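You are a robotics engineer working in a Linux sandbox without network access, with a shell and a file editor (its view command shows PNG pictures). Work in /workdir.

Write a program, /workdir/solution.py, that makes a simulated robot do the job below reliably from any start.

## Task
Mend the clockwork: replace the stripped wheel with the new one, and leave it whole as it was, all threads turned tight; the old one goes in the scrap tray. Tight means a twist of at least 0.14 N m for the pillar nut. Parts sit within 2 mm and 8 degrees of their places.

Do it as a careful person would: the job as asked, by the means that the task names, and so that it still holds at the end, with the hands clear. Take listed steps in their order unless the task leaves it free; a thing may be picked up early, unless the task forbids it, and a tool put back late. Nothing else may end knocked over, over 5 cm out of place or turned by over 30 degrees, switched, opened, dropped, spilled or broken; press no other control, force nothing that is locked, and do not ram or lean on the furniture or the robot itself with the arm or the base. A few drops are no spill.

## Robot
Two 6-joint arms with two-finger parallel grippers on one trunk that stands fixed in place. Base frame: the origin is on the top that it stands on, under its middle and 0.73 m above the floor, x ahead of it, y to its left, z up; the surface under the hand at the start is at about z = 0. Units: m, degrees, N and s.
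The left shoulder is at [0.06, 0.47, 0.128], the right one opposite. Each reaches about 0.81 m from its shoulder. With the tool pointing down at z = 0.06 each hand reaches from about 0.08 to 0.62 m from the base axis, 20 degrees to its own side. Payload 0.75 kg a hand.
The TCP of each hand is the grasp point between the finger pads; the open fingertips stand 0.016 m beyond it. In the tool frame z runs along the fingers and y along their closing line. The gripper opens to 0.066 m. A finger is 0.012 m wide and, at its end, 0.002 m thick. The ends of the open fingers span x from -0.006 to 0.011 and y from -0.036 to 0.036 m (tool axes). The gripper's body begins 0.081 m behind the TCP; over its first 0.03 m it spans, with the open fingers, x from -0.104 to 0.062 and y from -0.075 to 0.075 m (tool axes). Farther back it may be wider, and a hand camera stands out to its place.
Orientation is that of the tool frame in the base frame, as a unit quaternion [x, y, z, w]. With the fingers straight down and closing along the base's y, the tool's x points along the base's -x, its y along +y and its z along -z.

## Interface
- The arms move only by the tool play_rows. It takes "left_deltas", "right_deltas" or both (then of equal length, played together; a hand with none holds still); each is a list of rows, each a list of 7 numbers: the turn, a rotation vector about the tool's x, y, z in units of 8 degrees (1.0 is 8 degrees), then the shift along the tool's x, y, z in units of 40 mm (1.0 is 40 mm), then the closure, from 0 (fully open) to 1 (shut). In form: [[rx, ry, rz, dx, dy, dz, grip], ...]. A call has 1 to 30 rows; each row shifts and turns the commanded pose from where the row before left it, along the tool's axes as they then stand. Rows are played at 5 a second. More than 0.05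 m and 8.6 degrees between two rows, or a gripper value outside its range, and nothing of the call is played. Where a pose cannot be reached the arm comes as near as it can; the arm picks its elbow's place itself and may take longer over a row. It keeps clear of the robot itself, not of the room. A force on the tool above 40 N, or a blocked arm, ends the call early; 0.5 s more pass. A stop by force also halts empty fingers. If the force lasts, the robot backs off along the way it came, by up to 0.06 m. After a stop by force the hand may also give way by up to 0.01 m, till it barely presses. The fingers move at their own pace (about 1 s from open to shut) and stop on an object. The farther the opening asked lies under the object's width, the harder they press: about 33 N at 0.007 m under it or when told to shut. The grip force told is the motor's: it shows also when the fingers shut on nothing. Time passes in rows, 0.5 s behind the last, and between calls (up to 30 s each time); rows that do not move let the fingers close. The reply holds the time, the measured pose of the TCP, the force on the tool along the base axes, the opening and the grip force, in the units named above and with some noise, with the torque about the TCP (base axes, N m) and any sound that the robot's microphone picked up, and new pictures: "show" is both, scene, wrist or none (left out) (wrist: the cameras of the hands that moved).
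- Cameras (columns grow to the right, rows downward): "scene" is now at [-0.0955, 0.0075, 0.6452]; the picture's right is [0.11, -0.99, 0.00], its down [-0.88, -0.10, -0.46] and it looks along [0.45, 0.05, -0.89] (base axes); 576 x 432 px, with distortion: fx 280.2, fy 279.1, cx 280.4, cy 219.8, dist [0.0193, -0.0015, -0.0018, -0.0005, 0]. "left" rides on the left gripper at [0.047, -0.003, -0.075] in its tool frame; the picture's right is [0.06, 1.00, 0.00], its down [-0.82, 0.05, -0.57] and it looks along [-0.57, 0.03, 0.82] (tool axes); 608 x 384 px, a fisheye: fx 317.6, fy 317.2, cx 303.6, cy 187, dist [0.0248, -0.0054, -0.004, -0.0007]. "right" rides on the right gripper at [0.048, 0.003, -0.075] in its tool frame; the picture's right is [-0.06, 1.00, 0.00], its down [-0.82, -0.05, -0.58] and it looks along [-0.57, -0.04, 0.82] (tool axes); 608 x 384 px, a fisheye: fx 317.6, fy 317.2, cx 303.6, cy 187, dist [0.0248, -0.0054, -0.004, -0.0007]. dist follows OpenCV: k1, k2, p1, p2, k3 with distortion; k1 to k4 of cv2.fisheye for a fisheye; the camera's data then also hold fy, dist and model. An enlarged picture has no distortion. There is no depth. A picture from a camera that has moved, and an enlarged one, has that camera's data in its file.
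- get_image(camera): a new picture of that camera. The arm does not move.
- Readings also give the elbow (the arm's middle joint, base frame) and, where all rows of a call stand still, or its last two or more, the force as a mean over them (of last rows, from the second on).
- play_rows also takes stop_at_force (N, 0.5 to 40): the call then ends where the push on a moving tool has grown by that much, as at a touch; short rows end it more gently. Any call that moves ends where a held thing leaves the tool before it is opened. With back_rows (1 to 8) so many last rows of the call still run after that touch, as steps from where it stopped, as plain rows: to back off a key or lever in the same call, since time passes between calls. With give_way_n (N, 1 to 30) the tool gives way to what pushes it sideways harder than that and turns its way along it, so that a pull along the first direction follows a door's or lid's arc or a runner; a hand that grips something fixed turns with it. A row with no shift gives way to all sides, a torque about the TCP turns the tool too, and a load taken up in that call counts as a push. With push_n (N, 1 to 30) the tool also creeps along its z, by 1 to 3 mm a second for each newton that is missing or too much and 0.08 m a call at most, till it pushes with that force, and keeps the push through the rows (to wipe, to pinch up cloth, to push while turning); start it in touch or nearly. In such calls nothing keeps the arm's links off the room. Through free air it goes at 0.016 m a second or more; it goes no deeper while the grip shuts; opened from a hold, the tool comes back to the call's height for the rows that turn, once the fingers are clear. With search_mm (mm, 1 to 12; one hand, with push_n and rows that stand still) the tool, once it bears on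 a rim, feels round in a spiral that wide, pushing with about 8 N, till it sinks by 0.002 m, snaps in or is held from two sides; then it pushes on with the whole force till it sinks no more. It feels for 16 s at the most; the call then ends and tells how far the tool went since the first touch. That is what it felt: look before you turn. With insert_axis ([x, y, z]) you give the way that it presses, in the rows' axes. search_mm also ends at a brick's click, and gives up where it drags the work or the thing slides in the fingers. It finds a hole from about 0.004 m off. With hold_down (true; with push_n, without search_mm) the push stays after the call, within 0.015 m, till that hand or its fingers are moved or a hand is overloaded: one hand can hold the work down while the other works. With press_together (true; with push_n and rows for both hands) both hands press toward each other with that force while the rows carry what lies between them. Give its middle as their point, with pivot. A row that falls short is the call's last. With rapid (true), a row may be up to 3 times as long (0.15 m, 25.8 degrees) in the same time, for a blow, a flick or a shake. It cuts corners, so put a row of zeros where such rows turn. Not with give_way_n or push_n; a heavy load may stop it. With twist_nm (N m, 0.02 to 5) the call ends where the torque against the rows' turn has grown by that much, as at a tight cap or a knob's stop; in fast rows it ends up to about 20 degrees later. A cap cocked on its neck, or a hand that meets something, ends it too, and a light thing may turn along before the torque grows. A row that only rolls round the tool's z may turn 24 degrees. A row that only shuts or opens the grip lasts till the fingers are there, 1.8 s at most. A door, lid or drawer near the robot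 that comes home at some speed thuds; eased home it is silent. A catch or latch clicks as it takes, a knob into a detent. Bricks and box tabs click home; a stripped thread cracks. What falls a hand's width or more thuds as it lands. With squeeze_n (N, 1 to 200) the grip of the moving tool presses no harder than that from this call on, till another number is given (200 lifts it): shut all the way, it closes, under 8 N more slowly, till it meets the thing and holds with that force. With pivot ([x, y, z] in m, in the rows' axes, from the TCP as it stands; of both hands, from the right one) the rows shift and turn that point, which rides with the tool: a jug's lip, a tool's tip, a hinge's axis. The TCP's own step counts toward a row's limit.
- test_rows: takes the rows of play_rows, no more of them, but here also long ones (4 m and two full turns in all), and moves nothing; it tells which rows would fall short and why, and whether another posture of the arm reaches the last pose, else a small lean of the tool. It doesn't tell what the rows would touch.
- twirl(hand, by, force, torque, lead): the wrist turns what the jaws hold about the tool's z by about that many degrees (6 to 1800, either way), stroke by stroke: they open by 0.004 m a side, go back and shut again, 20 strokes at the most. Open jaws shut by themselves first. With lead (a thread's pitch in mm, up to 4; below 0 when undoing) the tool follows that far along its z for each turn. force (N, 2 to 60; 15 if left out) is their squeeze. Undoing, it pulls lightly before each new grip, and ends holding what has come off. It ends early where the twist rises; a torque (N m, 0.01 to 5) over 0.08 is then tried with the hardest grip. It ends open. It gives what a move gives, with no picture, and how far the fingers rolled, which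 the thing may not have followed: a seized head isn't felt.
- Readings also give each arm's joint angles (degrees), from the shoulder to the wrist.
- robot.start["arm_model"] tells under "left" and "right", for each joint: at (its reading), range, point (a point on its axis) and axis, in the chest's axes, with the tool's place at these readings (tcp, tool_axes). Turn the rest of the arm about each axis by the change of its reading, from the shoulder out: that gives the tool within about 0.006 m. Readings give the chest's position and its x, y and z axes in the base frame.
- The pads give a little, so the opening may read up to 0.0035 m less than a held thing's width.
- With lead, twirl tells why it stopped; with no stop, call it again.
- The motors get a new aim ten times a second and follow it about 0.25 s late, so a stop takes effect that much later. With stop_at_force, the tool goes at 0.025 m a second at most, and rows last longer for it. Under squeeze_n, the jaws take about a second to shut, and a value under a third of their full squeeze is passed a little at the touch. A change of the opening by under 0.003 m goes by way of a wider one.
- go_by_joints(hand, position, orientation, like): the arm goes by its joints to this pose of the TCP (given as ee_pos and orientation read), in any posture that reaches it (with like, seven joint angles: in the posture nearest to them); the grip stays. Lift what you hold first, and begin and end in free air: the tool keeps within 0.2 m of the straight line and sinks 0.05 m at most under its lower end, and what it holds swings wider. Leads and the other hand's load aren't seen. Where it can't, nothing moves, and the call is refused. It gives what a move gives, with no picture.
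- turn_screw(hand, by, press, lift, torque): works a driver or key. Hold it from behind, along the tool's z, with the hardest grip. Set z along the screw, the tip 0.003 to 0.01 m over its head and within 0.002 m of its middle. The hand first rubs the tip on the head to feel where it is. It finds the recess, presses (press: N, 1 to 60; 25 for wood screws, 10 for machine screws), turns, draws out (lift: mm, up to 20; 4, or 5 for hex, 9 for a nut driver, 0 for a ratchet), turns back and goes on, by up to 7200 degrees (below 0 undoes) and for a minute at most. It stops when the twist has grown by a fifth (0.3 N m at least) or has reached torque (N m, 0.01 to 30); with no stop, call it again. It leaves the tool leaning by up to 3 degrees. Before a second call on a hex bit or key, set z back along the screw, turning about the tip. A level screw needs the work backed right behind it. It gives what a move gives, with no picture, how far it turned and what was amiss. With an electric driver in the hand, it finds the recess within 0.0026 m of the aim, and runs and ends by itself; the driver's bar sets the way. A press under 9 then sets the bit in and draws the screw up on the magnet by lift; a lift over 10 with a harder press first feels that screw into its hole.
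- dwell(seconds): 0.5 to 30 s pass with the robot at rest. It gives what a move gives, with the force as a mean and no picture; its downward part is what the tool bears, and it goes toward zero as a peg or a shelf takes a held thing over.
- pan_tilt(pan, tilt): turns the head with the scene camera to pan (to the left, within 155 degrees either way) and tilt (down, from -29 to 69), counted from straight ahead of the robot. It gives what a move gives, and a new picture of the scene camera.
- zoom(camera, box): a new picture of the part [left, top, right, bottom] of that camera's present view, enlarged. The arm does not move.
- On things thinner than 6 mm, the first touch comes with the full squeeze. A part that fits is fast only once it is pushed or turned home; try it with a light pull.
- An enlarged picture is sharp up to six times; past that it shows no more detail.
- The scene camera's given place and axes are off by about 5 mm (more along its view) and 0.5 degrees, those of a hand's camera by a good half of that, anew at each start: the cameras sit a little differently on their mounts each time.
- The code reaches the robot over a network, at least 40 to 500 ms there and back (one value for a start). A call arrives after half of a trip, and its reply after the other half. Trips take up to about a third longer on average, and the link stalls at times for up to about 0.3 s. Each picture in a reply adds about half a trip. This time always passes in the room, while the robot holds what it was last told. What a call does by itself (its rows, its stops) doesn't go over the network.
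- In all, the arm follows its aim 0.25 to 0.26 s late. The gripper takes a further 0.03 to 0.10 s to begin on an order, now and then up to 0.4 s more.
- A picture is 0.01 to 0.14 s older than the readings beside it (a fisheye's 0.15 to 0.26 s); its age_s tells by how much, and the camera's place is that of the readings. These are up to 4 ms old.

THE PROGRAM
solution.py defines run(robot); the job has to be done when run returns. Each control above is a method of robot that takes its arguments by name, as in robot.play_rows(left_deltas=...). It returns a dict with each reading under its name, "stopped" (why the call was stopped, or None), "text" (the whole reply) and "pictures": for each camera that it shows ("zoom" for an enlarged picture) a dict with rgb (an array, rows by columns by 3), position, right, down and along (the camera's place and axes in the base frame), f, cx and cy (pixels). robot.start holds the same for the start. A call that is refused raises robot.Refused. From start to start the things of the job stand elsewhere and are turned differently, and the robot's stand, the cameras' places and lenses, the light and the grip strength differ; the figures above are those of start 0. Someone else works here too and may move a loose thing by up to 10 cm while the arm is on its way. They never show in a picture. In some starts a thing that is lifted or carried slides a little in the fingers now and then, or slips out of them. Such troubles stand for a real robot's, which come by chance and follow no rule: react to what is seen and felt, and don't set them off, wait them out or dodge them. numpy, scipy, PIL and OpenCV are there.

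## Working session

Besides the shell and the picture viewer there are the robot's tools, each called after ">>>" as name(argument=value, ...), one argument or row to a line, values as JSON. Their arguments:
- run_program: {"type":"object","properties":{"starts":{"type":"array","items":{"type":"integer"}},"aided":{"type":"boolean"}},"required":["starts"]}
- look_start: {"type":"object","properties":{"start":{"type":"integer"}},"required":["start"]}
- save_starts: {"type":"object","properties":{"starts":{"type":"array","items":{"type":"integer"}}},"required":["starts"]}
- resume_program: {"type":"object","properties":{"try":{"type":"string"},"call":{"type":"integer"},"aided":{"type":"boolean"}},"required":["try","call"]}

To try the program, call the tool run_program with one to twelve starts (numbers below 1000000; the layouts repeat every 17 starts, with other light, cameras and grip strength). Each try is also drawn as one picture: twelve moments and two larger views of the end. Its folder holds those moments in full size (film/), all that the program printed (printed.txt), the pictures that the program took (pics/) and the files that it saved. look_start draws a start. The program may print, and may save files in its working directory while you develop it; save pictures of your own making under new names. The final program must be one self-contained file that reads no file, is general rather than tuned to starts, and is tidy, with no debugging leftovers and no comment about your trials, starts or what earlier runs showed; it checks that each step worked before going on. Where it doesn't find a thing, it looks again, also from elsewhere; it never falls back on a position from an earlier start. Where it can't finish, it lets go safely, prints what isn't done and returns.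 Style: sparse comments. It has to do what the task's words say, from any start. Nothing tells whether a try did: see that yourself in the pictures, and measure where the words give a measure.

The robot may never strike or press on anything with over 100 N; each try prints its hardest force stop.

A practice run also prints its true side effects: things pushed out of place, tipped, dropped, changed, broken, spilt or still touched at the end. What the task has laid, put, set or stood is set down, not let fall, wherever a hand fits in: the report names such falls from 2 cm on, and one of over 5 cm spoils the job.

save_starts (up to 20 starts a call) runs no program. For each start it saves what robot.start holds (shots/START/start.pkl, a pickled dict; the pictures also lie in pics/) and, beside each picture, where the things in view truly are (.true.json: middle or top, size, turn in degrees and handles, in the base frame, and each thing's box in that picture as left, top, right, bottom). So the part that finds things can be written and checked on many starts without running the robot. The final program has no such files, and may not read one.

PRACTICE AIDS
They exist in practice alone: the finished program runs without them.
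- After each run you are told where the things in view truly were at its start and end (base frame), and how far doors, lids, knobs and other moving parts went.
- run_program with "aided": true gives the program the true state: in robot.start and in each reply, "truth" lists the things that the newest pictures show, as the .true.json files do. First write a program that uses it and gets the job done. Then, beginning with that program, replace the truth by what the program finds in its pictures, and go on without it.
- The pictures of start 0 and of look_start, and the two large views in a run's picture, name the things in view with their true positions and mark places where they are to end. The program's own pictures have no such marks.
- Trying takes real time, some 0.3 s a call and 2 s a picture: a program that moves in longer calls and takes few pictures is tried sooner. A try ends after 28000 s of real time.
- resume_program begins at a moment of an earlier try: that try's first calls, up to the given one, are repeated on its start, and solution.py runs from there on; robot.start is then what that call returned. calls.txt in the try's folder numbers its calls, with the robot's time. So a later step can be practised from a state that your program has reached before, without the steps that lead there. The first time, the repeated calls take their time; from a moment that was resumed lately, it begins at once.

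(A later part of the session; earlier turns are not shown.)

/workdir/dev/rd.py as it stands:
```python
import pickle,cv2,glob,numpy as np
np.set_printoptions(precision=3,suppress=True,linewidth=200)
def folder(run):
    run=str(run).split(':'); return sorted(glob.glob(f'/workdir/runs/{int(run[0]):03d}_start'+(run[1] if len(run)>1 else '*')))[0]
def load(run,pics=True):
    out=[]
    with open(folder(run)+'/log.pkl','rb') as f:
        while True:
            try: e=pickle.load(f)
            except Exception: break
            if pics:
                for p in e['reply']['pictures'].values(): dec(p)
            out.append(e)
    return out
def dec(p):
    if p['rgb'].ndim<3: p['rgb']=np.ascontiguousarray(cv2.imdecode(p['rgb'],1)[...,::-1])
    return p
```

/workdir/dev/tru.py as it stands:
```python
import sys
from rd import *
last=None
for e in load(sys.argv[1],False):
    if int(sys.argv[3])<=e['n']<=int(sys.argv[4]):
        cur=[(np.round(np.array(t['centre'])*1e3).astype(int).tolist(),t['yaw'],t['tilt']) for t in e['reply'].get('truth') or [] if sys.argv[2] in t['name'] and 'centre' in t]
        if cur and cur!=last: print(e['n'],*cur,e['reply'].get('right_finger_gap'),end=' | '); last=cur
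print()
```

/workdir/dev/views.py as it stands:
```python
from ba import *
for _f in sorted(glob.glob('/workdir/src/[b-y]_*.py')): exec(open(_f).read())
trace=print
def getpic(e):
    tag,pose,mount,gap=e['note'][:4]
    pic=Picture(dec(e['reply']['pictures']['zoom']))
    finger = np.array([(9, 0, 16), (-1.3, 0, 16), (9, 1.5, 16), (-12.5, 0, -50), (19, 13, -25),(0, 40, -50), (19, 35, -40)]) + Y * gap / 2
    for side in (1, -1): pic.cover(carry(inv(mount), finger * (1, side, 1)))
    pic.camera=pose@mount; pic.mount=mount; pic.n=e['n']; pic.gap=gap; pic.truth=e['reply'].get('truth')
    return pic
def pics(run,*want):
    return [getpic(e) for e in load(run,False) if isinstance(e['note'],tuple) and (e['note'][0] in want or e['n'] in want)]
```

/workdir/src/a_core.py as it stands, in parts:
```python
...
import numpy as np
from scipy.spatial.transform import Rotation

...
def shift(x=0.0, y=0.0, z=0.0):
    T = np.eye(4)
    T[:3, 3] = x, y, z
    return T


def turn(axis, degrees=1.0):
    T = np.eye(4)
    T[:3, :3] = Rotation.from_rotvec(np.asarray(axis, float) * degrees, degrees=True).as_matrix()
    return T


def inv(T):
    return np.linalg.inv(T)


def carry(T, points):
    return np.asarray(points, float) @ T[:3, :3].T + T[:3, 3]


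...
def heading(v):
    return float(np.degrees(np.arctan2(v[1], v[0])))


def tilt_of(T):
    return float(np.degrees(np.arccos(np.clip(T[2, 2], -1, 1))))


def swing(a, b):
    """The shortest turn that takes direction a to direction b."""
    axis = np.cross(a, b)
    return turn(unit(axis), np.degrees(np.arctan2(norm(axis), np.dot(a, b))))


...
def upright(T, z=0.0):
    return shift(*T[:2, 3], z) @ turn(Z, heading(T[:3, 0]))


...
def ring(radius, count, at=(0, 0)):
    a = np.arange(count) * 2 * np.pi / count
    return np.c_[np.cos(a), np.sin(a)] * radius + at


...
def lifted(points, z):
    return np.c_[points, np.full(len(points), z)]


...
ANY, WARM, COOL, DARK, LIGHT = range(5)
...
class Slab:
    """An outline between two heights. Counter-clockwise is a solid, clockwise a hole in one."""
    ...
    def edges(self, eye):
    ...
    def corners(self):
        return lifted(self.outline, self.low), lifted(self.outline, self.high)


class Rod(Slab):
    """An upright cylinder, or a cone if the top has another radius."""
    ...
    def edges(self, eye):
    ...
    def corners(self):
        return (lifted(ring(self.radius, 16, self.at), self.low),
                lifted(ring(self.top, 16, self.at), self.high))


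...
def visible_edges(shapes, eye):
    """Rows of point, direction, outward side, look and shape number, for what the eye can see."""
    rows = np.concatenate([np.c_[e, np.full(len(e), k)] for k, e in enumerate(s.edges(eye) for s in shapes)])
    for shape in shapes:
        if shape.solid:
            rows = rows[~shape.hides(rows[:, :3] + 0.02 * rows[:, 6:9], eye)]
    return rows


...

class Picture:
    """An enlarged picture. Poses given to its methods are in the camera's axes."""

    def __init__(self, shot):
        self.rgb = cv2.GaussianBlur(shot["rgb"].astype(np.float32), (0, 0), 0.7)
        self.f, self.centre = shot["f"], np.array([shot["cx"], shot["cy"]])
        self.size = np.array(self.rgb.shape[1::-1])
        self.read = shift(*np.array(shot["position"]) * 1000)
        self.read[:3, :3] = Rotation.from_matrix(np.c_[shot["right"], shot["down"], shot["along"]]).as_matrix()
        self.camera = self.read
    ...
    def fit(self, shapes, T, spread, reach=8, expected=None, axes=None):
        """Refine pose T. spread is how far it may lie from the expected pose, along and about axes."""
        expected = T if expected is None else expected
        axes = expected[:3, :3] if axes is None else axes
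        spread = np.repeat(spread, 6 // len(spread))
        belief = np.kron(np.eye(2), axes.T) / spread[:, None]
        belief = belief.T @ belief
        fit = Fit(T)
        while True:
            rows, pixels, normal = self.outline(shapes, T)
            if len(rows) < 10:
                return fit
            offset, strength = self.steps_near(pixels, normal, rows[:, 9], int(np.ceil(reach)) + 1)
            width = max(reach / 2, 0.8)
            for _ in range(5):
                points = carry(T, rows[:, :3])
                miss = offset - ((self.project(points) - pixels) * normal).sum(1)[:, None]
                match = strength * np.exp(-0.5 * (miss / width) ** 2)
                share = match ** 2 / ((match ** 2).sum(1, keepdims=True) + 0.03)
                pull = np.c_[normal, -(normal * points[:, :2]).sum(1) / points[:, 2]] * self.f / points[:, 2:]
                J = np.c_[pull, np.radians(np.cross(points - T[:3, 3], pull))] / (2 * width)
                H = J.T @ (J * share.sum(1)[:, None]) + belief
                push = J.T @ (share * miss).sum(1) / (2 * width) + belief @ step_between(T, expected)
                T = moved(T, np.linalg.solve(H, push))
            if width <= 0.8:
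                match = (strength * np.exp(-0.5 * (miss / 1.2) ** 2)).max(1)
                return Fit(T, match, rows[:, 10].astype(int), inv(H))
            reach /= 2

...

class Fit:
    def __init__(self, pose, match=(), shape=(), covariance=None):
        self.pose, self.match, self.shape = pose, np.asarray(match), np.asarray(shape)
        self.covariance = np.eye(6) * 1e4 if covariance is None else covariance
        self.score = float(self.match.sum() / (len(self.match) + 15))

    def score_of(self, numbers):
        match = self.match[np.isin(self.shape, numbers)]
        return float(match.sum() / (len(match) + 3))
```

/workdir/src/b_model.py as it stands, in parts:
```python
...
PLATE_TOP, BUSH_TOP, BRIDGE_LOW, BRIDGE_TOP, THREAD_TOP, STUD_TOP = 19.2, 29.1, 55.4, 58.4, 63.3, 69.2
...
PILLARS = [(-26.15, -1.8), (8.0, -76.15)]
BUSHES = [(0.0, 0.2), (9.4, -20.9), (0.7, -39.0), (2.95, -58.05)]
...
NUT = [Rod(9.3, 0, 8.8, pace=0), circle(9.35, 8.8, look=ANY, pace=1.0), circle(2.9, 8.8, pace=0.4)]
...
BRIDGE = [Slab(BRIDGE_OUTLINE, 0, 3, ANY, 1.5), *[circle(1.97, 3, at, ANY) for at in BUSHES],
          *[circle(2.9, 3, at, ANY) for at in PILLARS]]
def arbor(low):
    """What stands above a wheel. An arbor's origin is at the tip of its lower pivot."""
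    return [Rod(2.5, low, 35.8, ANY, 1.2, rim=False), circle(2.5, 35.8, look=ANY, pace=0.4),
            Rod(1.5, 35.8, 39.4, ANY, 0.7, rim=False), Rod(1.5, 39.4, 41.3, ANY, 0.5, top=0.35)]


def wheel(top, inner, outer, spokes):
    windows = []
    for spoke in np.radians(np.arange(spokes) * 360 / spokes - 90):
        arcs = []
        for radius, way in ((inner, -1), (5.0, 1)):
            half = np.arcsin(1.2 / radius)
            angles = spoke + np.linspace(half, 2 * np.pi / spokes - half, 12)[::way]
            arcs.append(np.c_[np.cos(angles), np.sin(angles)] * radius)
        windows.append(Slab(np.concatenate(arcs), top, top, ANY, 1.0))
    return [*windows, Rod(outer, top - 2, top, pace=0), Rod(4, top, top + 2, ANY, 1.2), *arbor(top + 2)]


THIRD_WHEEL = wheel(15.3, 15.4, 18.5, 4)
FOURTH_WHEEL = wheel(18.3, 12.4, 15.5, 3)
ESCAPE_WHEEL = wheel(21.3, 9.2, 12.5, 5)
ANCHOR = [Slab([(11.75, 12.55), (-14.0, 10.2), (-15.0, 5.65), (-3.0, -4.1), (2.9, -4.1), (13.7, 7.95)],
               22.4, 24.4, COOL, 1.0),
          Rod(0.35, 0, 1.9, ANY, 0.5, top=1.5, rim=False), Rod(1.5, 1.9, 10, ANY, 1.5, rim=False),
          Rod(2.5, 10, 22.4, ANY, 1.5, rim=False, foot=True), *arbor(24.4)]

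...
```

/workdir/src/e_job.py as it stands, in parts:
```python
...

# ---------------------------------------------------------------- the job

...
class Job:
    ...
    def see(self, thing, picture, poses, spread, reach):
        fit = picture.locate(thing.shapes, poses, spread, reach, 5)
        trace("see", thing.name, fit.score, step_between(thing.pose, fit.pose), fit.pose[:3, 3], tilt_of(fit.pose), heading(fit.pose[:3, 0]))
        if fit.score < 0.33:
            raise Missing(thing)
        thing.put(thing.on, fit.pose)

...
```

```bash
cd /workdir; grep -v "settle\|test_rows" runs/019_start0/trace.txt | sed 's/(0.0, -159.0, 0)//; s/  */ /g' | cut -c1-330
```

```text
[656] stroke ends [-86, 242]
[661] closed near nut 19.40
[661] gripped yaw 242.18 lag 0.55 gap 19.40 [0.8, 4.8, -0.2] [0.12, 0.03, 0.0] t 956.40 [(0.063, -167.0, 0), , (0.016, -90.0, 0)]
[662] wound 0 yaw -85.49 lag 1.32 gap 19.40 [0.8, 7.1, 2.4] [-0.1, 0.07, 0.12] t 960.80 [(0.063, -135.0, 0), , (0.016, -90.0, 0)]
[666] closed near nut 18.40
[666] gripped yaw 242.08 lag 0.62 gap 18.40 [0.7, 4.8, 0.7] [-0.1, 0.11, 0.0] t 968.90 [(0.063, -135.0, 0), , (0.016, -90.0, 0)]
[667] wound 1 yaw -85.48 lag 1.36 gap 18.10 [1.9, 6.0, 3.0] [-0.13, 0.09, 0.12] t 974.10 [(0.062, -107.0, 0), , (0.016, -90.0, 0)]
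[671] closed near nut 19.20
[671] gripped yaw 242.03 lag 0.57 gap 19.20 [0.3, 3.9, -0.2] [-0.09, -0.13, -0.02] t 982.00 [(0.062, -107.0, 0), , (0.016, -90.0, 0)]
[672] wound 2 yaw -85.41 lag 1.22 gap 18.10 [0.1, 0.2, 5.7] [0.13, 0.02, 0.09] t 988.00 [(0.062, -62.0, 0), , (0.016, -90.0, 0)]
[676] closed near nut 19.20
[676] gripped yaw 242.09 lag 0.42 gap 19.20 [1.8, 4.6, 0.6] [-0.08, 0.1, 0.03] t 995.90 [(0.062, -63.0, 0), , (0.016, -90.0, 0)]
[677] wound 3 yaw -85.32 lag 1.47 gap 18.10 [1.7, 6.2, 2.1] [-0.14, 0.01, 0.2] t 999.50 [(0.061, -17.0, 0), , (0.016, -90.0, 0)]
[681] closed near nut 19.00
[681] gripped yaw 241.93 lag 0.38 gap 19.00 [0.7, 2.6, 0.2] [-0.16, 0.02, -0.13] t 1007.40 [(0.061, -17.0, 0), , (0.016, -90.0, 0)]
[682] wound 4 yaw -85.32 lag 1.33 gap 18.10 [1.0, 1.9, 4.3] [0.01, 0.0, 0.12] t 1013.00 [(0.06, 28.0, 0), , (0.016, -90.0, 0)]
[686] closed near nut 19.00
[686] gripped yaw 242.20 lag 0.43 gap 19.00 [1.3, 5.2, 0.4] [-0.11, -0.04, 0.01] t 1021.00 [(0.06, 28.0, 0), , (0.016, -90.0, 0)]
[687] wound 5 yaw -85.80 lag 0.74 gap 18.10 [0.4, -0.3, 1.9] [0.17, 0.06, 0.14] t 1026.20 [(0.06, 72.0, 0), , (0.016, -90.0, 0)]
[693] closed near nut 19.20
[693] gripped yaw 242.19 lag 0.29 gap 19.20 [1.0, 2.8, 1.1] [0.0, 0.04, 0.01] t 1036.20 [(0.06, 72.0, 0), , (0.016, -90.0, 0)]
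[694] wound 6 yaw -85.40 lag 1.14 gap 18.10 [1.9, 1.7, 1.3] [0.12, 0.03, 0.11] t 1039.90 [(0.059, 118.0, 0), , (0.016, -90.0, 0)]
[698] closed near nut 19.20
[698] gripped yaw 242.35 lag 0.38 gap 19.20 [-0.7, -0.9, 0.2] [0.08, -0.12, -0.05] t 1048.10 [(0.059, 118.0, 0), , (0.016, -90.0, 0)]
[699] TEXT play_rows ['stopped in row 15 (right hand): the held thing left the tool; the commanded pose is now the measured one'] stopped in row 15 (right hand): the held thing left the tool; the commanded pose is now the measured one
[699] STOP the right arm was stopped: stopped in row 15 (right hand): the held thing left the tool; the commanded pose is now the measured one
[699] stopped yaw -86.00 lag 0.00 gap 0.00 [-0.3, -0.1, -0.9] [0.12, 0.04, -0.02] t 1055.50 [(0.058, -81.0, 0), , (0.016, -90.0, 0)]
[700] still yaw -86.00 lag 0.01 gap 0.00 [-0.9, -0.2, -0.2] [-0.02, 0.06, 0.01] t 1056.30 [(0.058, -81.0, 0), , (0.016, -90.0, 0)]
[709] closed near nut 18.20
[709] CHECKPOINT down
[709] gripped yaw 109.83 lag 0.05 gap 18.20 [-0.1, -3.7, -0.2] [0.06, -0.01, -0.05] t 1069.20 [(0.058, -100.0, 0), , (0.016, -90.0, 0)]
[710] step yaw 109.83 lag 0.55 gap 18.20 [-0.2, -3.8, 0.8] [0.15, -0.08, -0.04] t 1070.20 [(0.058, -100.0, 0), , (0.016, -90.0, 0)]
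[711] step yaw 109.41 lag 0.58 gap 18.10 [0.3, -3.1, -0.5] [0.06, 0.12, 0.09] t 1071.10 [(0.058, -100.0, 0), , (0.016, -90.0, 0)]
[712] step yaw 109.00 lag 0.64 gap 18.10 [-0.3, -2.9, -0.3] [0.11, 0.05, 0.04] t 1071.90 [(0.058, -100.0, 0), , (0.016, -90.0, 0)]
[713] step yaw 108.75 lag 0.80 gap 18.10 [-0.8, -3.3, 0.6] [0.09, 0.05, 0.09] t 1072.80 [(0.058, -100.0, 0), , (0.016, -90.0, 0)]
[714] step yaw 108.33 lag 0.98 gap 18.10 [-0.6, 1.5, 0.3] [-0.09, -0.18, 0.05] t 1073.70 [(0.058, -100.0, 0), , (0.016, -90.0, 0)]
[715] step yaw 107.19 lag 0.39 gap 17.90 [-0.7, -3.4, -0.3] [0.2, 0.02, 0.07] t 1074.60 [(0.058, -100.0, 0), , (0.016, -90.0, 0)]
[716] step yaw 106.87 lag 0.59 gap 17.90 [1.4, 3.4, 2.2] [-0.21, 0.13, 0.03] t 1075.40 [(0.058, -100.0, 0), , (0.016, -90.0, 0)]
[717] step yaw 106.45 lag 0.55 gap 17.90 [-0.7, 0.9, 0.0] [-0.05, 0.04, 0.08] t 1076.30 [(0.058, -100.0, 0), , (0.016, -90.0, 0)]
[718] step yaw 105.98 lag 0.66 gap 17.90 [1.3, 3.5, 0.1] [-0.13, 0.17, 0.09] t 1077.20 [(0.058, -100.0, 0), , (0.016, -90.0, 0)]
[719] step yaw 105.88 lag 1.11 gap 17.90 [0.6, 0.1, 0.5] [0.04, -0.06, 0.12] t 1078.00 [(0.058, -100.0, 0), , (0.016, -90.0, 0)]
[720] step yaw 104.99 lag 0.65 gap 17.70 [-0.4, -3.0, -0.2] [0.16, 0.0, 0.11] t 1078.90 [(0.058, -100.0, 0), , (0.016, -90.0, 0)]
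[721] step yaw 104.90 lag 1.06 gap 17.70 [-0.9, -4.2, 1.0] [0.2, -0.18, 0.1] t 1079.80 [(0.058, -100.0, 0), , (0.016, -90.0, 0)]
[722] step yaw 104.25 lag 0.84 gap 17.70 [0.0, -3.7, -0.4] [0.13, 0.08, 0.11] t 1080.60 [(0.058, -100.0, 0), , (0.016, -90.0, 0)]
[723] step yaw 103.52 lag 0.72 gap 17.70 [-0.5, -4.6, 0.3] [0.17, 0.07, 0.18] t 1081.40 [(0.058, -100.0, 0), , (0.016, -90.0, 0)]
[724] step yaw 103.36 lag 1.05 gap 17.70 [0.7, 2.1, -0.4] [-0.18, -0.08, 0.23] t 1082.30 [(0.058, -100.0, 0), , (0.016, -90.0, 0)]
[725] step yaw 102.62 lag 0.74 gap 17.70 [0.1, -3.8, -0.3] [0.16, 0.07, 0.21] t 1083.20 [(0.058, -100.0, 0), , (0.016, -90.0, 0)]
[726] step yaw 102.46 lag 1.08 gap 17.70 [1.2, 2.8, 0.9] [-0.18, -0.11, 0.28] t 1084.00 [(0.058, -100.0, 0), , (0.016, -90.0, 0)]
[727] step yaw 101.48 lag 0.61 gap 17.70 [0.9, -1.5, 0.4] [0.14, 0.11, 0.25] t 1084.80 [(0.058, -100.0, 0), , (0.016, -90.0, 0)]
[728] step yaw 101.41 lag 1.04 gap 17.70 [1.2, 2.0, -0.6] [-0.05, 0.14, 0.22] t 1085.70 [(0.058, -100.0, 0), , (0.016, -90.0, 0)]
[729] step yaw 101.32 lag 1.45 gap 17.70 [0.5, -4.3, 0.0] [0.17, -0.02, 0.31] t 1086.60 [(0.058, -101.0, 0), , (0.016, -90.0, 0)]
[730] step yaw 100.67 lag 1.24 gap 17.70 [0.0, -4.0, -0.8] [0.14, -0.04, 0.33] t 1087.40 [(0.058, -101.0, 0), , (0.016, -90.0, 0)]
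[731] step yaw 100.10 lag 1.17 gap 17.70 [-0.2, -4.2, 0.5] [0.17, -0.06, 0.4] t 1088.30 [(0.058, -101.0, 0), , (0.016, -90.0, 0)]
[732] step yaw 99.69 lag 1.34 gap 17.70 [1.1, 2.4, 0.3] [-0.1, -0.03, 0.45] t 1089.10 [(0.058, -101.0, 0), , (0.016, -90.0, 0)]
[733] step yaw 99.04 lag 1.14 gap 17.70 [0.9, -4.4, -2.3] [0.18, -0.05, 0.43] t 1090.00 [(0.058, -101.0, 0), , (0.016, -90.0, 0)]
[734] step yaw 97.59 lag 1.73 gap 17.90 [1.0, -3.2, 0.5] [0.09, 0.03, 0.48] t 1090.90 [(0.058, -102.0, 0), , (0.016, -90.0, 0)]
[735] step yaw 95.72 lag 1.81 gap 17.90 [1.5, 0.7, -0.8] [0.06, -0.06, 0.51] t 1091.70 [(0.058, -103.0, 0), , (0.016, -90.0, 0)]
[736] step yaw 93.61 lag 1.77 gap 17.90 [0.7, -0.3, 0.8] [0.11, -0.03, 0.47] t 1092.60 [(0.058, -103.0, 0), , (0.016, -90.0, 0)]
[737] step yaw 91.66 lag 1.87 gap 18.10 [0.2, -4.4, -1.6] [0.12, -0.09, 0.45] t 1093.40 [(0.058, -103.0, 0), , (0.016, -90.0, 0)]
[738] step yaw 89.31 lag 1.48 gap 18.20 [1.7, -2.6, 0.6] [0.1, 0.02, 0.43] t 1094.30 [(0.058, -104.0, 0), , (0.016, -90.0, 0)]
[739] step yaw 87.37 lag 1.58 gap 18.40 [1.9, -3.0, -0.6] [0.12, 0.02, 0.4] t 1095.20 [(0.058, -104.0, 0), , (0.016, -90.0, 0)]
[740] step yaw 85.02 lag 1.18 gap 18.60 [0.9, -3.4, 0.5] [0.04, 0.0, 0.4] t 1096.10 [(0.058, -104.0, 0), , (0.016, -90.0, 0)]
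[741] step yaw 83.47 lag 1.67 gap 18.60 [0.3, -3.2, 0.5] [0.13, -0.06, 0.45] t 1096.90 [(0.058, -104.0, 0), , (0.016, -90.0, 0)]
[742] step yaw 81.27 lag 1.44 gap 18.60 [0.7, 2.4, 0.1] [0.01, -0.06, 0.41] t 1097.80 [(0.058, -104.0, 0), , (0.016, -90.0, 0)]
[743] step yaw 79.07 lag 1.35 gap 18.80 [1.4, 2.6, 0.1] [-0.1, 0.0, 0.38] t 1098.70 [(0.058, -104.0, 0), , (0.016, -90.0, 0)]
[744] step yaw 77.28 lag 1.47 gap 18.80 [1.8, 2.3, -0.2] [-0.07, 0.04, 0.37] t 1099.50 [(0.058, -105.0, 0), , (0.016, -90.0, 0)]
[745] step yaw 75.09 lag 1.37 gap 18.80 [1.3, -1.9, 0.2] [-0.02, 0.05, 0.29] t 1100.40 [(0.058, -105.0, 0), , (0.016, -90.0, 0)]
[746] open yaw 74.16 lag 0.51 gap 35.70 [0.8, 1.7, -1.5] [-0.04, -0.04, 0.09] t 1101.40 [(0.058, -105.0, 0), , (0.016, -90.0, 0)]
```

```bash
cd /workdir/dev && python3 tru.py 18:0 anchor 529 700; python3 tru.py 19:0 anchor 0 900; for s in 0 23 28; do python3 tru.py 17:$s anchor 0 190; done; python3 tru.py 19:0 nut 698 710; grep "check\|inserted" ../runs/018_start0/trace.txt; python3 - <<'EOF'
from rd import *
L=load('19:0',False)
print(L[-1]['reply']['text'])
for t in L[-1]['reply']['truth']: print({k:v for k,v in t.items() if k not in('box',)})
EOF
```

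```text
529 ([188, -265, 29], -93.0, 9) 0.0445 | 545 ([188, -265, 29], -93.0, 7) 0.0036 | 546 ([187, -268, 45], -93.0, 7) 0.0036 | 547 ([188, -270, 65], -93.0, 7) 0.0036 | 549 ([172, -90, 103], -91.0, 1) 0.0036 | 551 ([171, -90, 84], -90.0, 1) 0.0036 | 552 ([169, -89, 67], -90.0, 0) 0.0036 | 553 ([172, -89, 67], -90.0, 1) 0.0036 | 554 ([172, -88, 60], -90.0, 1) 0.0036 | 555 ([172, -89, 60], -90.0, 1) None | 556 ([170, -90, 53], -90.0, 0) 0.0036 | 557 ([171, -88, 53], -90.0, 0) 0.0036 | 559 ([173, -90, 53], -91.0, 1) 0.0036 | 560 ([172, -89, 52], -90.0, 0) 0.0036 | 561 ([172, -90, 52], -90.0, 0) 0.0036 | 562 ([174, -89, 52], -91.0, 0) 0.0036 | 563 ([173, -89, 52], -90.0, 0) 0.0036 | 564 ([172, -90, 49], -90.0, 0) 0.0036 | 565 ([173, -89, 47], -90.0, 1) 0.0036 | 566 ([173, -89, 45], -90.0, 1) 0.0036 | 567 ([173, -89, 44], -90.0, 1) 0.0036 | 568 ([173, -89, 42], -90.0, 1) 0.0036 | 569 ([173, -89, 40], -90.0, 0) 0.0036 | 572 ([173, -89, 40], -88.0, 1) 0.0198 | 
654 ([173, -89, 40], -88.0, 1) 0.0363 | 662 ([173, -88, 40], -89.0, 1) 0.0194 | 702 ([172, -89, 40], -81.0, 1) 0.0359 | 
0 ([173, -89, 40], -90.0, 1) 0.0659 | 36 ([174, -88, 40], -90.0, 1) 0.0357 | 39 ([173, -88, 40], -90.0, 1) 0.0181 | 40 ([174, -88, 40], -90.0, 1) 0.0177 | 44 ([173, -88, 40], -90.0, 1) 0.0184 | 45 ([174, -88, 40], -90.0, 1) 0.0177 | 48 ([173, -88, 40], -90.0, 1) 0.0184 | 54 ([173, -89, 40], -90.0, 1) 0.0184 | 118 ([173, -88, 40], -90.0, 1) 0.0177 | 128 ([174, -89, 40], -90.0, 1) 0.0177 | 140 ([174, -88, 40], -90.0, 1) 0.0188 | 145 ([174, -89, 40], -90.0, 1) 0.0182 | 180 ([173, -89, 40], -90.0, 1) 0.0241 | 
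0 ([123, -39, 40], -90.0, 1) 0.0661 | 29 ([124, -39, 40], -90.0, 1) 0.036 | 33 ([123, -39, 40], -90.0, 1) 0.0185 | 34 ([123, -38, 40], -90.0, 1) 0.0175 | 36 ([124, -38, 40], -94.0, 1) 0.0357 | 62 ([124, -39, 40], -94.0, 1) 0.0175 | 67 ([123, -39, 40], -94.0, 1) 0.0175 | 124 ([124, -39, 40], -93.0, 1) 0.0185 | 136 ([124, -38, 40], -93.0, 1) 0.0175 | 152 ([123, -38, 40], -93.0, 1) 0.0185 | 159 ([124, -39, 40], -93.0, 1) 0.0178 | 169 ([123, -39, 40], -93.0, 1) 0.0185 | 170 ([124, -39, 40], -93.0, 1) 0.0175 | 183 ([124, -39, 40], -97.0, 1) 0.0185 | 
0 ([173, 11, 40], -90.0, 1) 0.0659 | 39 ([173, 12, 40], -90.0, 1) 0.0186 | 79 ([173, 11, 40], -90.0, 1) 0.0184 | 119 ([173, 12, 40], -90.0, 1) 0.0175 | 138 ([174, 12, 40], -90.0, 1) 0.0184 | 153 ([174, 12, 40], -91.0, 1) 0.0181 | 
698 ([145, -37, 63], 118.0, 0) ([213, -191, 5], -159.0, 0) 0.0192 | 699 ([145, -37, 63], -81.0, 0) ([213, -191, 5], -159.0, 0) 0.0 | 702 ([145, -37, 63], -100.0, 0) ([213, -191, 5], -159.0, 0) 0.0359 | 
[570] inserted anchor -0.07
[575] check anchor 0.74 [-0.3  -0.02 -0.02 -0.38  1.16  2.92]
[607] inserted bridge 0.53
[612] check bridge 0.64 [-0.29 -0.08 -0.55 -0.44  0.58  0.37]
[638] inserted near nut 5.41
[652] inserted near nut -0.31
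time: 1103.8
left_ee_pos: [0.1253, 0.2917, 0.3209]
left_orientation: [0.558, 0.829, -0.002, -0.028]
left_ft_force: [-0.2, -0.2, 0.4]
left_wrist_torque: [-0.01, 0.02, -0.01]
left_finger_gap: 0.0196
left_grip_force: 0.1
left_joint angles: [67.8, -27.4, 0.0, 98.2, 2.1, 111.7, 0.6]
left_elbow: [0.028, 0.5488, 0.4221]
right_ee_pos: [0.1465, -0.0384, 0.0954]
right_orientation: [-0.592, 0.805, 0.008, -0.022]
right_ft_force: [0.0, 0.9, -4.1]
right_wrist_torque: [0.1, 0.05, 0.12]
right_finger_gap: 0.0357
right_grip_force: 0.2
right_joint angles: [77.6, 20.3, 0.0, 88.0, 2.4, 73.1, 4.1]
right_elbow: [0.094, -0.314, 0.3889]
right joints allow a turn about the tool's z of: [170.0, -180.0]
chest position: [0.0, -0.0, 0.128]
chest axes: [[1.0, 0.0, 0.0], [0.0, 1.0, 0.0], [0.0, 0.0, 1.0]]
head pan, tilt: [0.0, 65.9]
{'name': 'new wheel', 'centre': [0.171, -0.035, 0.04], 'size': [0.037, 0.037, 0.041], 'yaw': 91.0, 'tilt': 0, 'foot_top_z': [0.019, 0.061]}
{'name': 'fourth wheel', 'centre': [0.18, -0.056, 0.04], 'size': [0.031, 0.031, 0.041], 'yaw': -90.0, 'tilt': 1, 'foot_top_z': [0.019, 0.061]}
{'name': 'escape wheel', 'centre': [0.171, -0.074, 0.04], 'size': [0.024, 0.024, 0.041], 'yaw': -91.0, 'tilt': 1, 'foot_top_z': [0.019, 0.061]}
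{'name': 'blue anchor', 'centre': [0.172, -0.089, 0.04], 'size': [0.017, 0.028, 0.041], 'yaw': -81.0, 'tilt': 1, 'foot_top_z': [0.019, 0.061]}
{'name': 'train bridge', 'centre': [0.163, -0.074, 0.057], 'size': [0.09, 0.05, 0.003], 'yaw': -89.0, 'tilt': 0, 'foot_top_z': [0.055, 0.058]}
{'name': 'pillar nut', 'centre': [0.145, -0.037, 0.063], 'size': [0.02, 0.02, 0.009], 'yaw': -105.0, 'tilt': 0, 'foot_top_z': [0.058, 0.067]}
{'name': 'pillar nut', 'centre': [0.213, -0.191, 0.005], 'size': [0.02, 0.02, 0.009], 'yaw': -159.0, 'tilt': 0, 'foot_top_z': [0.0, 0.009]}
{'name': 'stripped wheel', 'centre': [0.112, 0.299, 0.025], 'size': [0.037, 0.037, 0.041], 'yaw': -89.0, 'tilt': 0, 'foot_top_z': [0.004, 0.045]}
{'name': 'scrap tray', 'top': [0.112, 0.3, 0.004], 'size': [0.092, 0.072], 'yaw': -78.0}
{'name': 'brass frame', 'centre': [0.171, -0.035, 0.043], 'size': [0.174, 0.076, 0.053], 'yaw': -90.0, 'tilt': 0, 'foot_top_z': [0.016, 0.069]}
{'name': 'bridge rest', 'centre': [0.103, 0.173, 0.007], 'size': [0.084, 0.04, 0.014], 'yaw': -64.0, 'tilt': 0, 'foot_top_z': [0.0, 0.014]}
{'name': 'leaflet', 'centre': [0.322, 0.302, 0.133], 'size': [0.42, 0.193, 0.265], 'yaw': -88.0, 'tilt': 0, 'foot_top_z': [0.0, 0.265]}
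{'name': 'arbor block', 'centre': [0.185, -0.326, 0.009], 'size': [0.144, 0.092, 0.018], 'yaw': -69.0, 'tilt': 0, 'foot_top_z': [0.0, 0.018]}
{'name': 'scrap tray', 'centre': [0.112, 0.3, 0.011], 'size': [0.1, 0.08, 0.022], 'yaw': -78.0, 'tilt': 0, 'foot_top_z': [0.0, 0.022]}
```

```bash
cd /workdir && cp -r src src_v018 && python3 - <<'EOF'
import re
p='src/a_core.py'; s=open(p).read()
s=s.replace("from scipy.spatial.transform import Rotation","from scipy.spatial import ConvexHull\nfrom scipy.spatial.transform import Rotation")
s=s.replace("ring(self.radius, 16, self.at)","ring(self.radius, 30, self.at)").replace("ring(self.top, 16, self.at)","ring(self.top, 30, self.at)")
s=s.replace('''        self.score = float(self.match.sum() / (len(self.match) + 15))

    def score_of(self, numbers):
        match = self.match[np.isin(self.shape, numbers)]
        return float(match.sum() / (len(match) + 3))
''','''        self.score = float(self.match.sum() / (len(self.match) + 15))
''')
open(p,'w').write(s)

p='src/b_model.py'; s=open(p).read()
s=s.replace('''    """What stands above a wheel. An arbor's origin is at the tip of its lower pivot."""
    return [Rod(2.5, low''','''    """The shaft above a wheel, and both pivots. The origin is at the tip of the lower pivot."""
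    return [Rod(0.35, 0, 1.9, ANY, 0.5, top=1.5, rim=False), Rod(1.5, 1.9, 10, ANY, 1.5, rim=False),
            Rod(2.5, low''')
s=s.replace("windows.append(Slab(np.concatenate(arcs), top, top, ANY, 1.0))","windows.append(Slab(np.concatenate(arcs), top - 2, top, ANY, 1.0, hides=False, foot=False))")
s=s.replace('''          Rod(0.35, 0, 1.9, ANY, 0.5, top=1.5, rim=False), Rod(1.5, 1.9, 10, ANY, 1.5, rim=False),
          Rod(2.5, 10, 22.4''','''          Rod(2.5, 10, 22.4''')
open(p,'w').write(s)
EOF
grep -n "score_of\|covariance" src/*.py; tail -5 runs/017_start31/trace.txt | cut -c1-250; tail -3 runs/017_start31/calls.txt; ls runs/017_start31; cd dev; python3 tru.py 17:31 nut 70 90; grep -n "glide\|easiest\|held" ../runs/017_start31/trace.txt | tail -4 | cut -c1-200; tail -9 ../runs/017_start31/calls.txt
```

```text
src/a_core.py:384:    def __init__(self, pose, match=(), shape=(), covariance=None):
src/a_core.py:386:        self.covariance = np.eye(6) * 1e4 if covariance is None else covariance
[74] closed far nut 17.70
[76] held far nut 0.61 [-0.64 -0.12 -0.43 -0.02 -0.48 -0.  ] [ 3.41 -0.12 19.53] 17.70
[77]   TEXT test_rows ['every row is in reach'] None
[77] easiest 0 [ 209.94 -236.52   19.52] 88.37 0.23 129.84
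[78]   TEXT play_rows ['stopped in row 11 (right hand): the held thing left the tool; the commanded pose is now the measured one'] stopped in row 11 (right hand): the held thing left the tool; the commanded pose is now the measured one
76 135.7 s zoom
77 136.2 s test_rows
78 139.0 s play_rows
calls.txt
film
film.png
log.pkl
pics
printed.txt
solution.py
trace.txt
70 ([145, -87, 63], -90.0, 0) ([180, -160, 68], -18.0, 0) 0.0356 | 73 ([145, -87, 63], -90.0, 0) ([179, -161, 69], 156.0, 1) 0.0177 | 75 ([145, -87, 63], -90.0, 0) ([181, -160, 86], 156.0, 2) 0.0177 | 78 ([145, -87, 63], -90.0, 0) ([75, -246, 9], -173.0, 90) 0.0 | 
13:[19]    glide [ 179.41 -156.99  105.27] 90.77 [-0.31 -1.56  0.21  0.25 -0.43 -0.35] [0. 0. 0. 0. 0. 0.]
79:[76] held far nut 0.61 [-0.64 -0.12 -0.43 -0.02 -0.48 -0.  ] [ 3.41 -0.12 19.53] 17.70
81:[77] easiest 0 [ 209.94 -236.52   19.52] 88.37 0.23 129.84
82:[78]   TEXT play_rows ['stopped in row 11 (right hand): the held thing left the tool; the commanded pose is now the measured one'] stopped in row 11 (right hand): the held thing left the tool; the 
70 127.6 s play_rows
71 128.7 s play_rows
72 130.0 s play_rows
73 132.4 s play_rows
74 133.3 s play_rows
75 135.5 s play_rows
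76 135.7 s zoom
77 136.2 s test_rows
78 139.0 s play_rows
```

```bash
cd /workdir && python3 - <<'EOF'
p='src/a_core.py'; s=open(p).read()
s=s.replace('''    """Rows of point, direction, outward side, look and shape number, for what the eye can see."""
    rows = np.concatenate([np.c_[e, np.full(len(e), k)] for k, e in enumerate(s.edges(eye) for s in shapes)])''','''    """Rows of point, direction, outward side and look, for the edges that the eye can see."""
    rows = np.concatenate([shape.edges(eye) for shape in shapes])''')
s=s.replace('''                return Fit(T, match, rows[:, 10].astype(int), inv(H))''','''                return Fit(T, match.sum() / (len(match) + 15))''')
a=s.index("class Fit:")
s=s[:a].rstrip()+"\n"
s=s.replace('''class Picture:
''','''class Fit:
    def __init__(self, pose, score=0.0):
        self.pose, self.score = pose, float(score)


class Picture:
''')
open(p,'w').write(s)
EOF
cat > src/e_parts.py <<'EOF'


# ---------------------------------------------------------------- things and parts

class Thing:
    """Something that lies on the bench, on another thing, or in a hand. Its place may be unknown."""

    def __init__(self, name, shapes, on, local=None):
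        self.name, self.shapes, self.on, self.local = name, shapes, on, local
        self.lost = local is None

    @property
    def pose(self):
        return self.on.pose @ self.local

    def put(self, on, pose):
        self.on, self.local, self.lost = on, inv(on.pose) @ pose, False


class Part(Thing):
    """A part of the clockwork. It is pinched at hold, and its guides enter its seat from entry above."""

    facing, leans, twists, guides = 90, [0], [0], [(0, 0, 0)]

    def __init__(self, name, shapes, frame, home):
        super().__init__(name, shapes, frame, home)
        self.home, self.seated = home, True
        self.corners = np.concatenate([points for shape in shapes for points in shape.corners()])

    def grounded(self, T):
        return shift(z=-carry(T, self.corners)[:, 2].min()) @ T

    def tumbled(self):
        """The ways in which the part can rest on a table other than upright."""
        faces = ConvexHull(self.corners).equations
        downs, depths = faces[:, :3], faces[:, :3] @ self.balance + faces[:, 3]
        feet = self.balance - downs * depths[:, None]
        stable = downs[((feet @ downs.T + faces[:, 3]).max(1) < 0.01) & (np.abs(downs[:, 2]) < 0.99)]
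        return [self.grounded(turn(Z, yaw) @ swing(down, -Z)) for down in np.unique(stable.round(3), axis=0)
                if heading(down) % 360 < self.period for yaw in range(0, 360, 15)]


class Nut(Part):
    hold, balance, width, opening = 2.5 * Z, 4.4 * Z, 18.5, 36.0
    period, entry = 15, STUD_TOP - THREAD_TOP

    def __init__(self, name, frame, at):
        super().__init__(name, NUT, frame, shift(*at, BRIDGE_TOP))


class Bridge(Part):
    hold, balance, width, opening = np.array([4.5, -21, -1.0]), np.array([0, -28, 1.5]), 24.0, 40.0
    period, entry, guides = 360, STUD_TOP - BRIDGE_LOW, lifted(PILLARS, 0)

    def __init__(self, frame):
        super().__init__("bridge", BRIDGE, frame, shift(z=BRIDGE_LOW))


class Arbor(Part):
    width, opening, entry = 3.4, 20.0, BUSH_TOP - PLATE_TOP
    leans, twists = [0, 12, -12, 25, -25, 40, -40], [0, -8, 8, -16, 16]

    def __init__(self, name, shapes, frame, bush, hold, balance, period):
        super().__init__(name, shapes, frame, shift(*BUSHES[bush], PLATE_TOP))
        self.hold, self.balance, self.period = hold * Z, np.array(balance), period
        self.facing = 132 if period == 360 else 90
EOF
git mv 2>/dev/null; python3 - <<'EOF'
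s=open('/workdir/src/e_job.py').read()
a=s.index("# ---------------------------------------------------------------- the job")
open('/workdir/src/f_job.py','w').write("\n\n"+s[a:])
import os; os.remove('/workdir/src/e_job.py')
EOF
cd dev; cat > t18.py <<'EOF'
from views import *
class B: pose=np.eye(4)
for p in [Nut('n',B,(0,0)),Bridge(B),Arbor('3',THIRD_WHEEL,B,0,24,(0,0,17),90),Arbor('4',FOURTH_WHEEL,B,0,24,(0,0,18.5),120),Arbor('e',ESCAPE_WHEEL,B,0,24,(0,0,21.5),72),Arbor('a',ANCHOR,B,0,24,(0,3,22),360)]:
    L=p.tumbled()
    print(p.name,len(L),[(round(tilt_of(T)),round(heading(-T[2,:3])),round(carry(T,p.balance)[2],1)) for T in L[::24]])
EOF
python3 t18.py
```

```text
n 48 [(90, 6, np.float64(9.3)), (90, 6, np.float64(9.3))]
bridge 96 [(90, -156, np.float64(23.0)), (90, -90, np.float64(55.7)), (90, 90, np.float64(34.3)), (90, -2, np.float64(16.9))]
3 336 [(36, 78, np.float64(13.9)), (125, 78, np.float64(14.1)), (36, 66, np.float64(13.9)), (125, 66, np.float64(14.1)), (36, 54, np.float64(13.9)), (36, 42, np.float64(13.9)), (125, 54, np.float64(14.2)), (36, 30, np.float64(13.9)), (36, 18, np.float64(13.9)), (36, 6, np.float64(13.9)), (125, 42, np.float64(14.1)), (125, 30, np.float64(14.1)), (125, 18, np.float64(14.1)), (125, 6, np.float64(14.1))]
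4 480 [(123, 114, np.float64(12.8)), (47, 114, np.float64(12.8)), (123, 102, np.float64(12.8)), (47, 102, np.float64(12.8)), (47, 90, np.float64(12.8)), (123, 90, np.float64(12.8)), (47, 78, np.float64(12.8)), (123, 78, np.float64(12.8)), (47, 66, np.float64(12.8)), (123, 66, np.float64(12.8)), (47, 54, np.float64(12.8)), (123, 54, np.float64(12.8)), (47, 42, np.float64(12.8)), (123, 42, np.float64(12.8)), (47, 30, np.float64(12.8)), (47, 18, np.float64(12.8)), (123, 30, np.float64(12.8)), (47, 6, np.float64(12.8)), (123, 18, np.float64(12.8)), (123, 6, np.float64(12.8))]
e 288 [(58, 66, np.float64(11.7)), (121, 66, np.float64(10.5)), (58, 54, np.float64(11.7)), (121, 54, np.float64(10.5)), (58, 42, np.float64(11.7)), (121, 42, np.float64(10.5)), (58, 30, np.float64(11.7)), (121, 30, np.float64(10.5)), (58, 18, np.float64(11.7)), (121, 18, np.float64(10.5)), (58, 6, np.float64(11.7)), (121, 6, np.float64(10.5))]
a 240 [(55, 168, np.float64(12.3)), (133, 168, np.float64(12.8)), (80, -129, np.float64(7.2)), (64, 95, np.float64(7.4)), (123, 95, np.float64(8.4)), (83, -90, np.float64(7.0)), (132, 23, np.float64(12.4)), (81, -42, np.float64(6.7)), (81, -42, np.float64(6.7)), (56, 23, np.float64(11.8))]
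```

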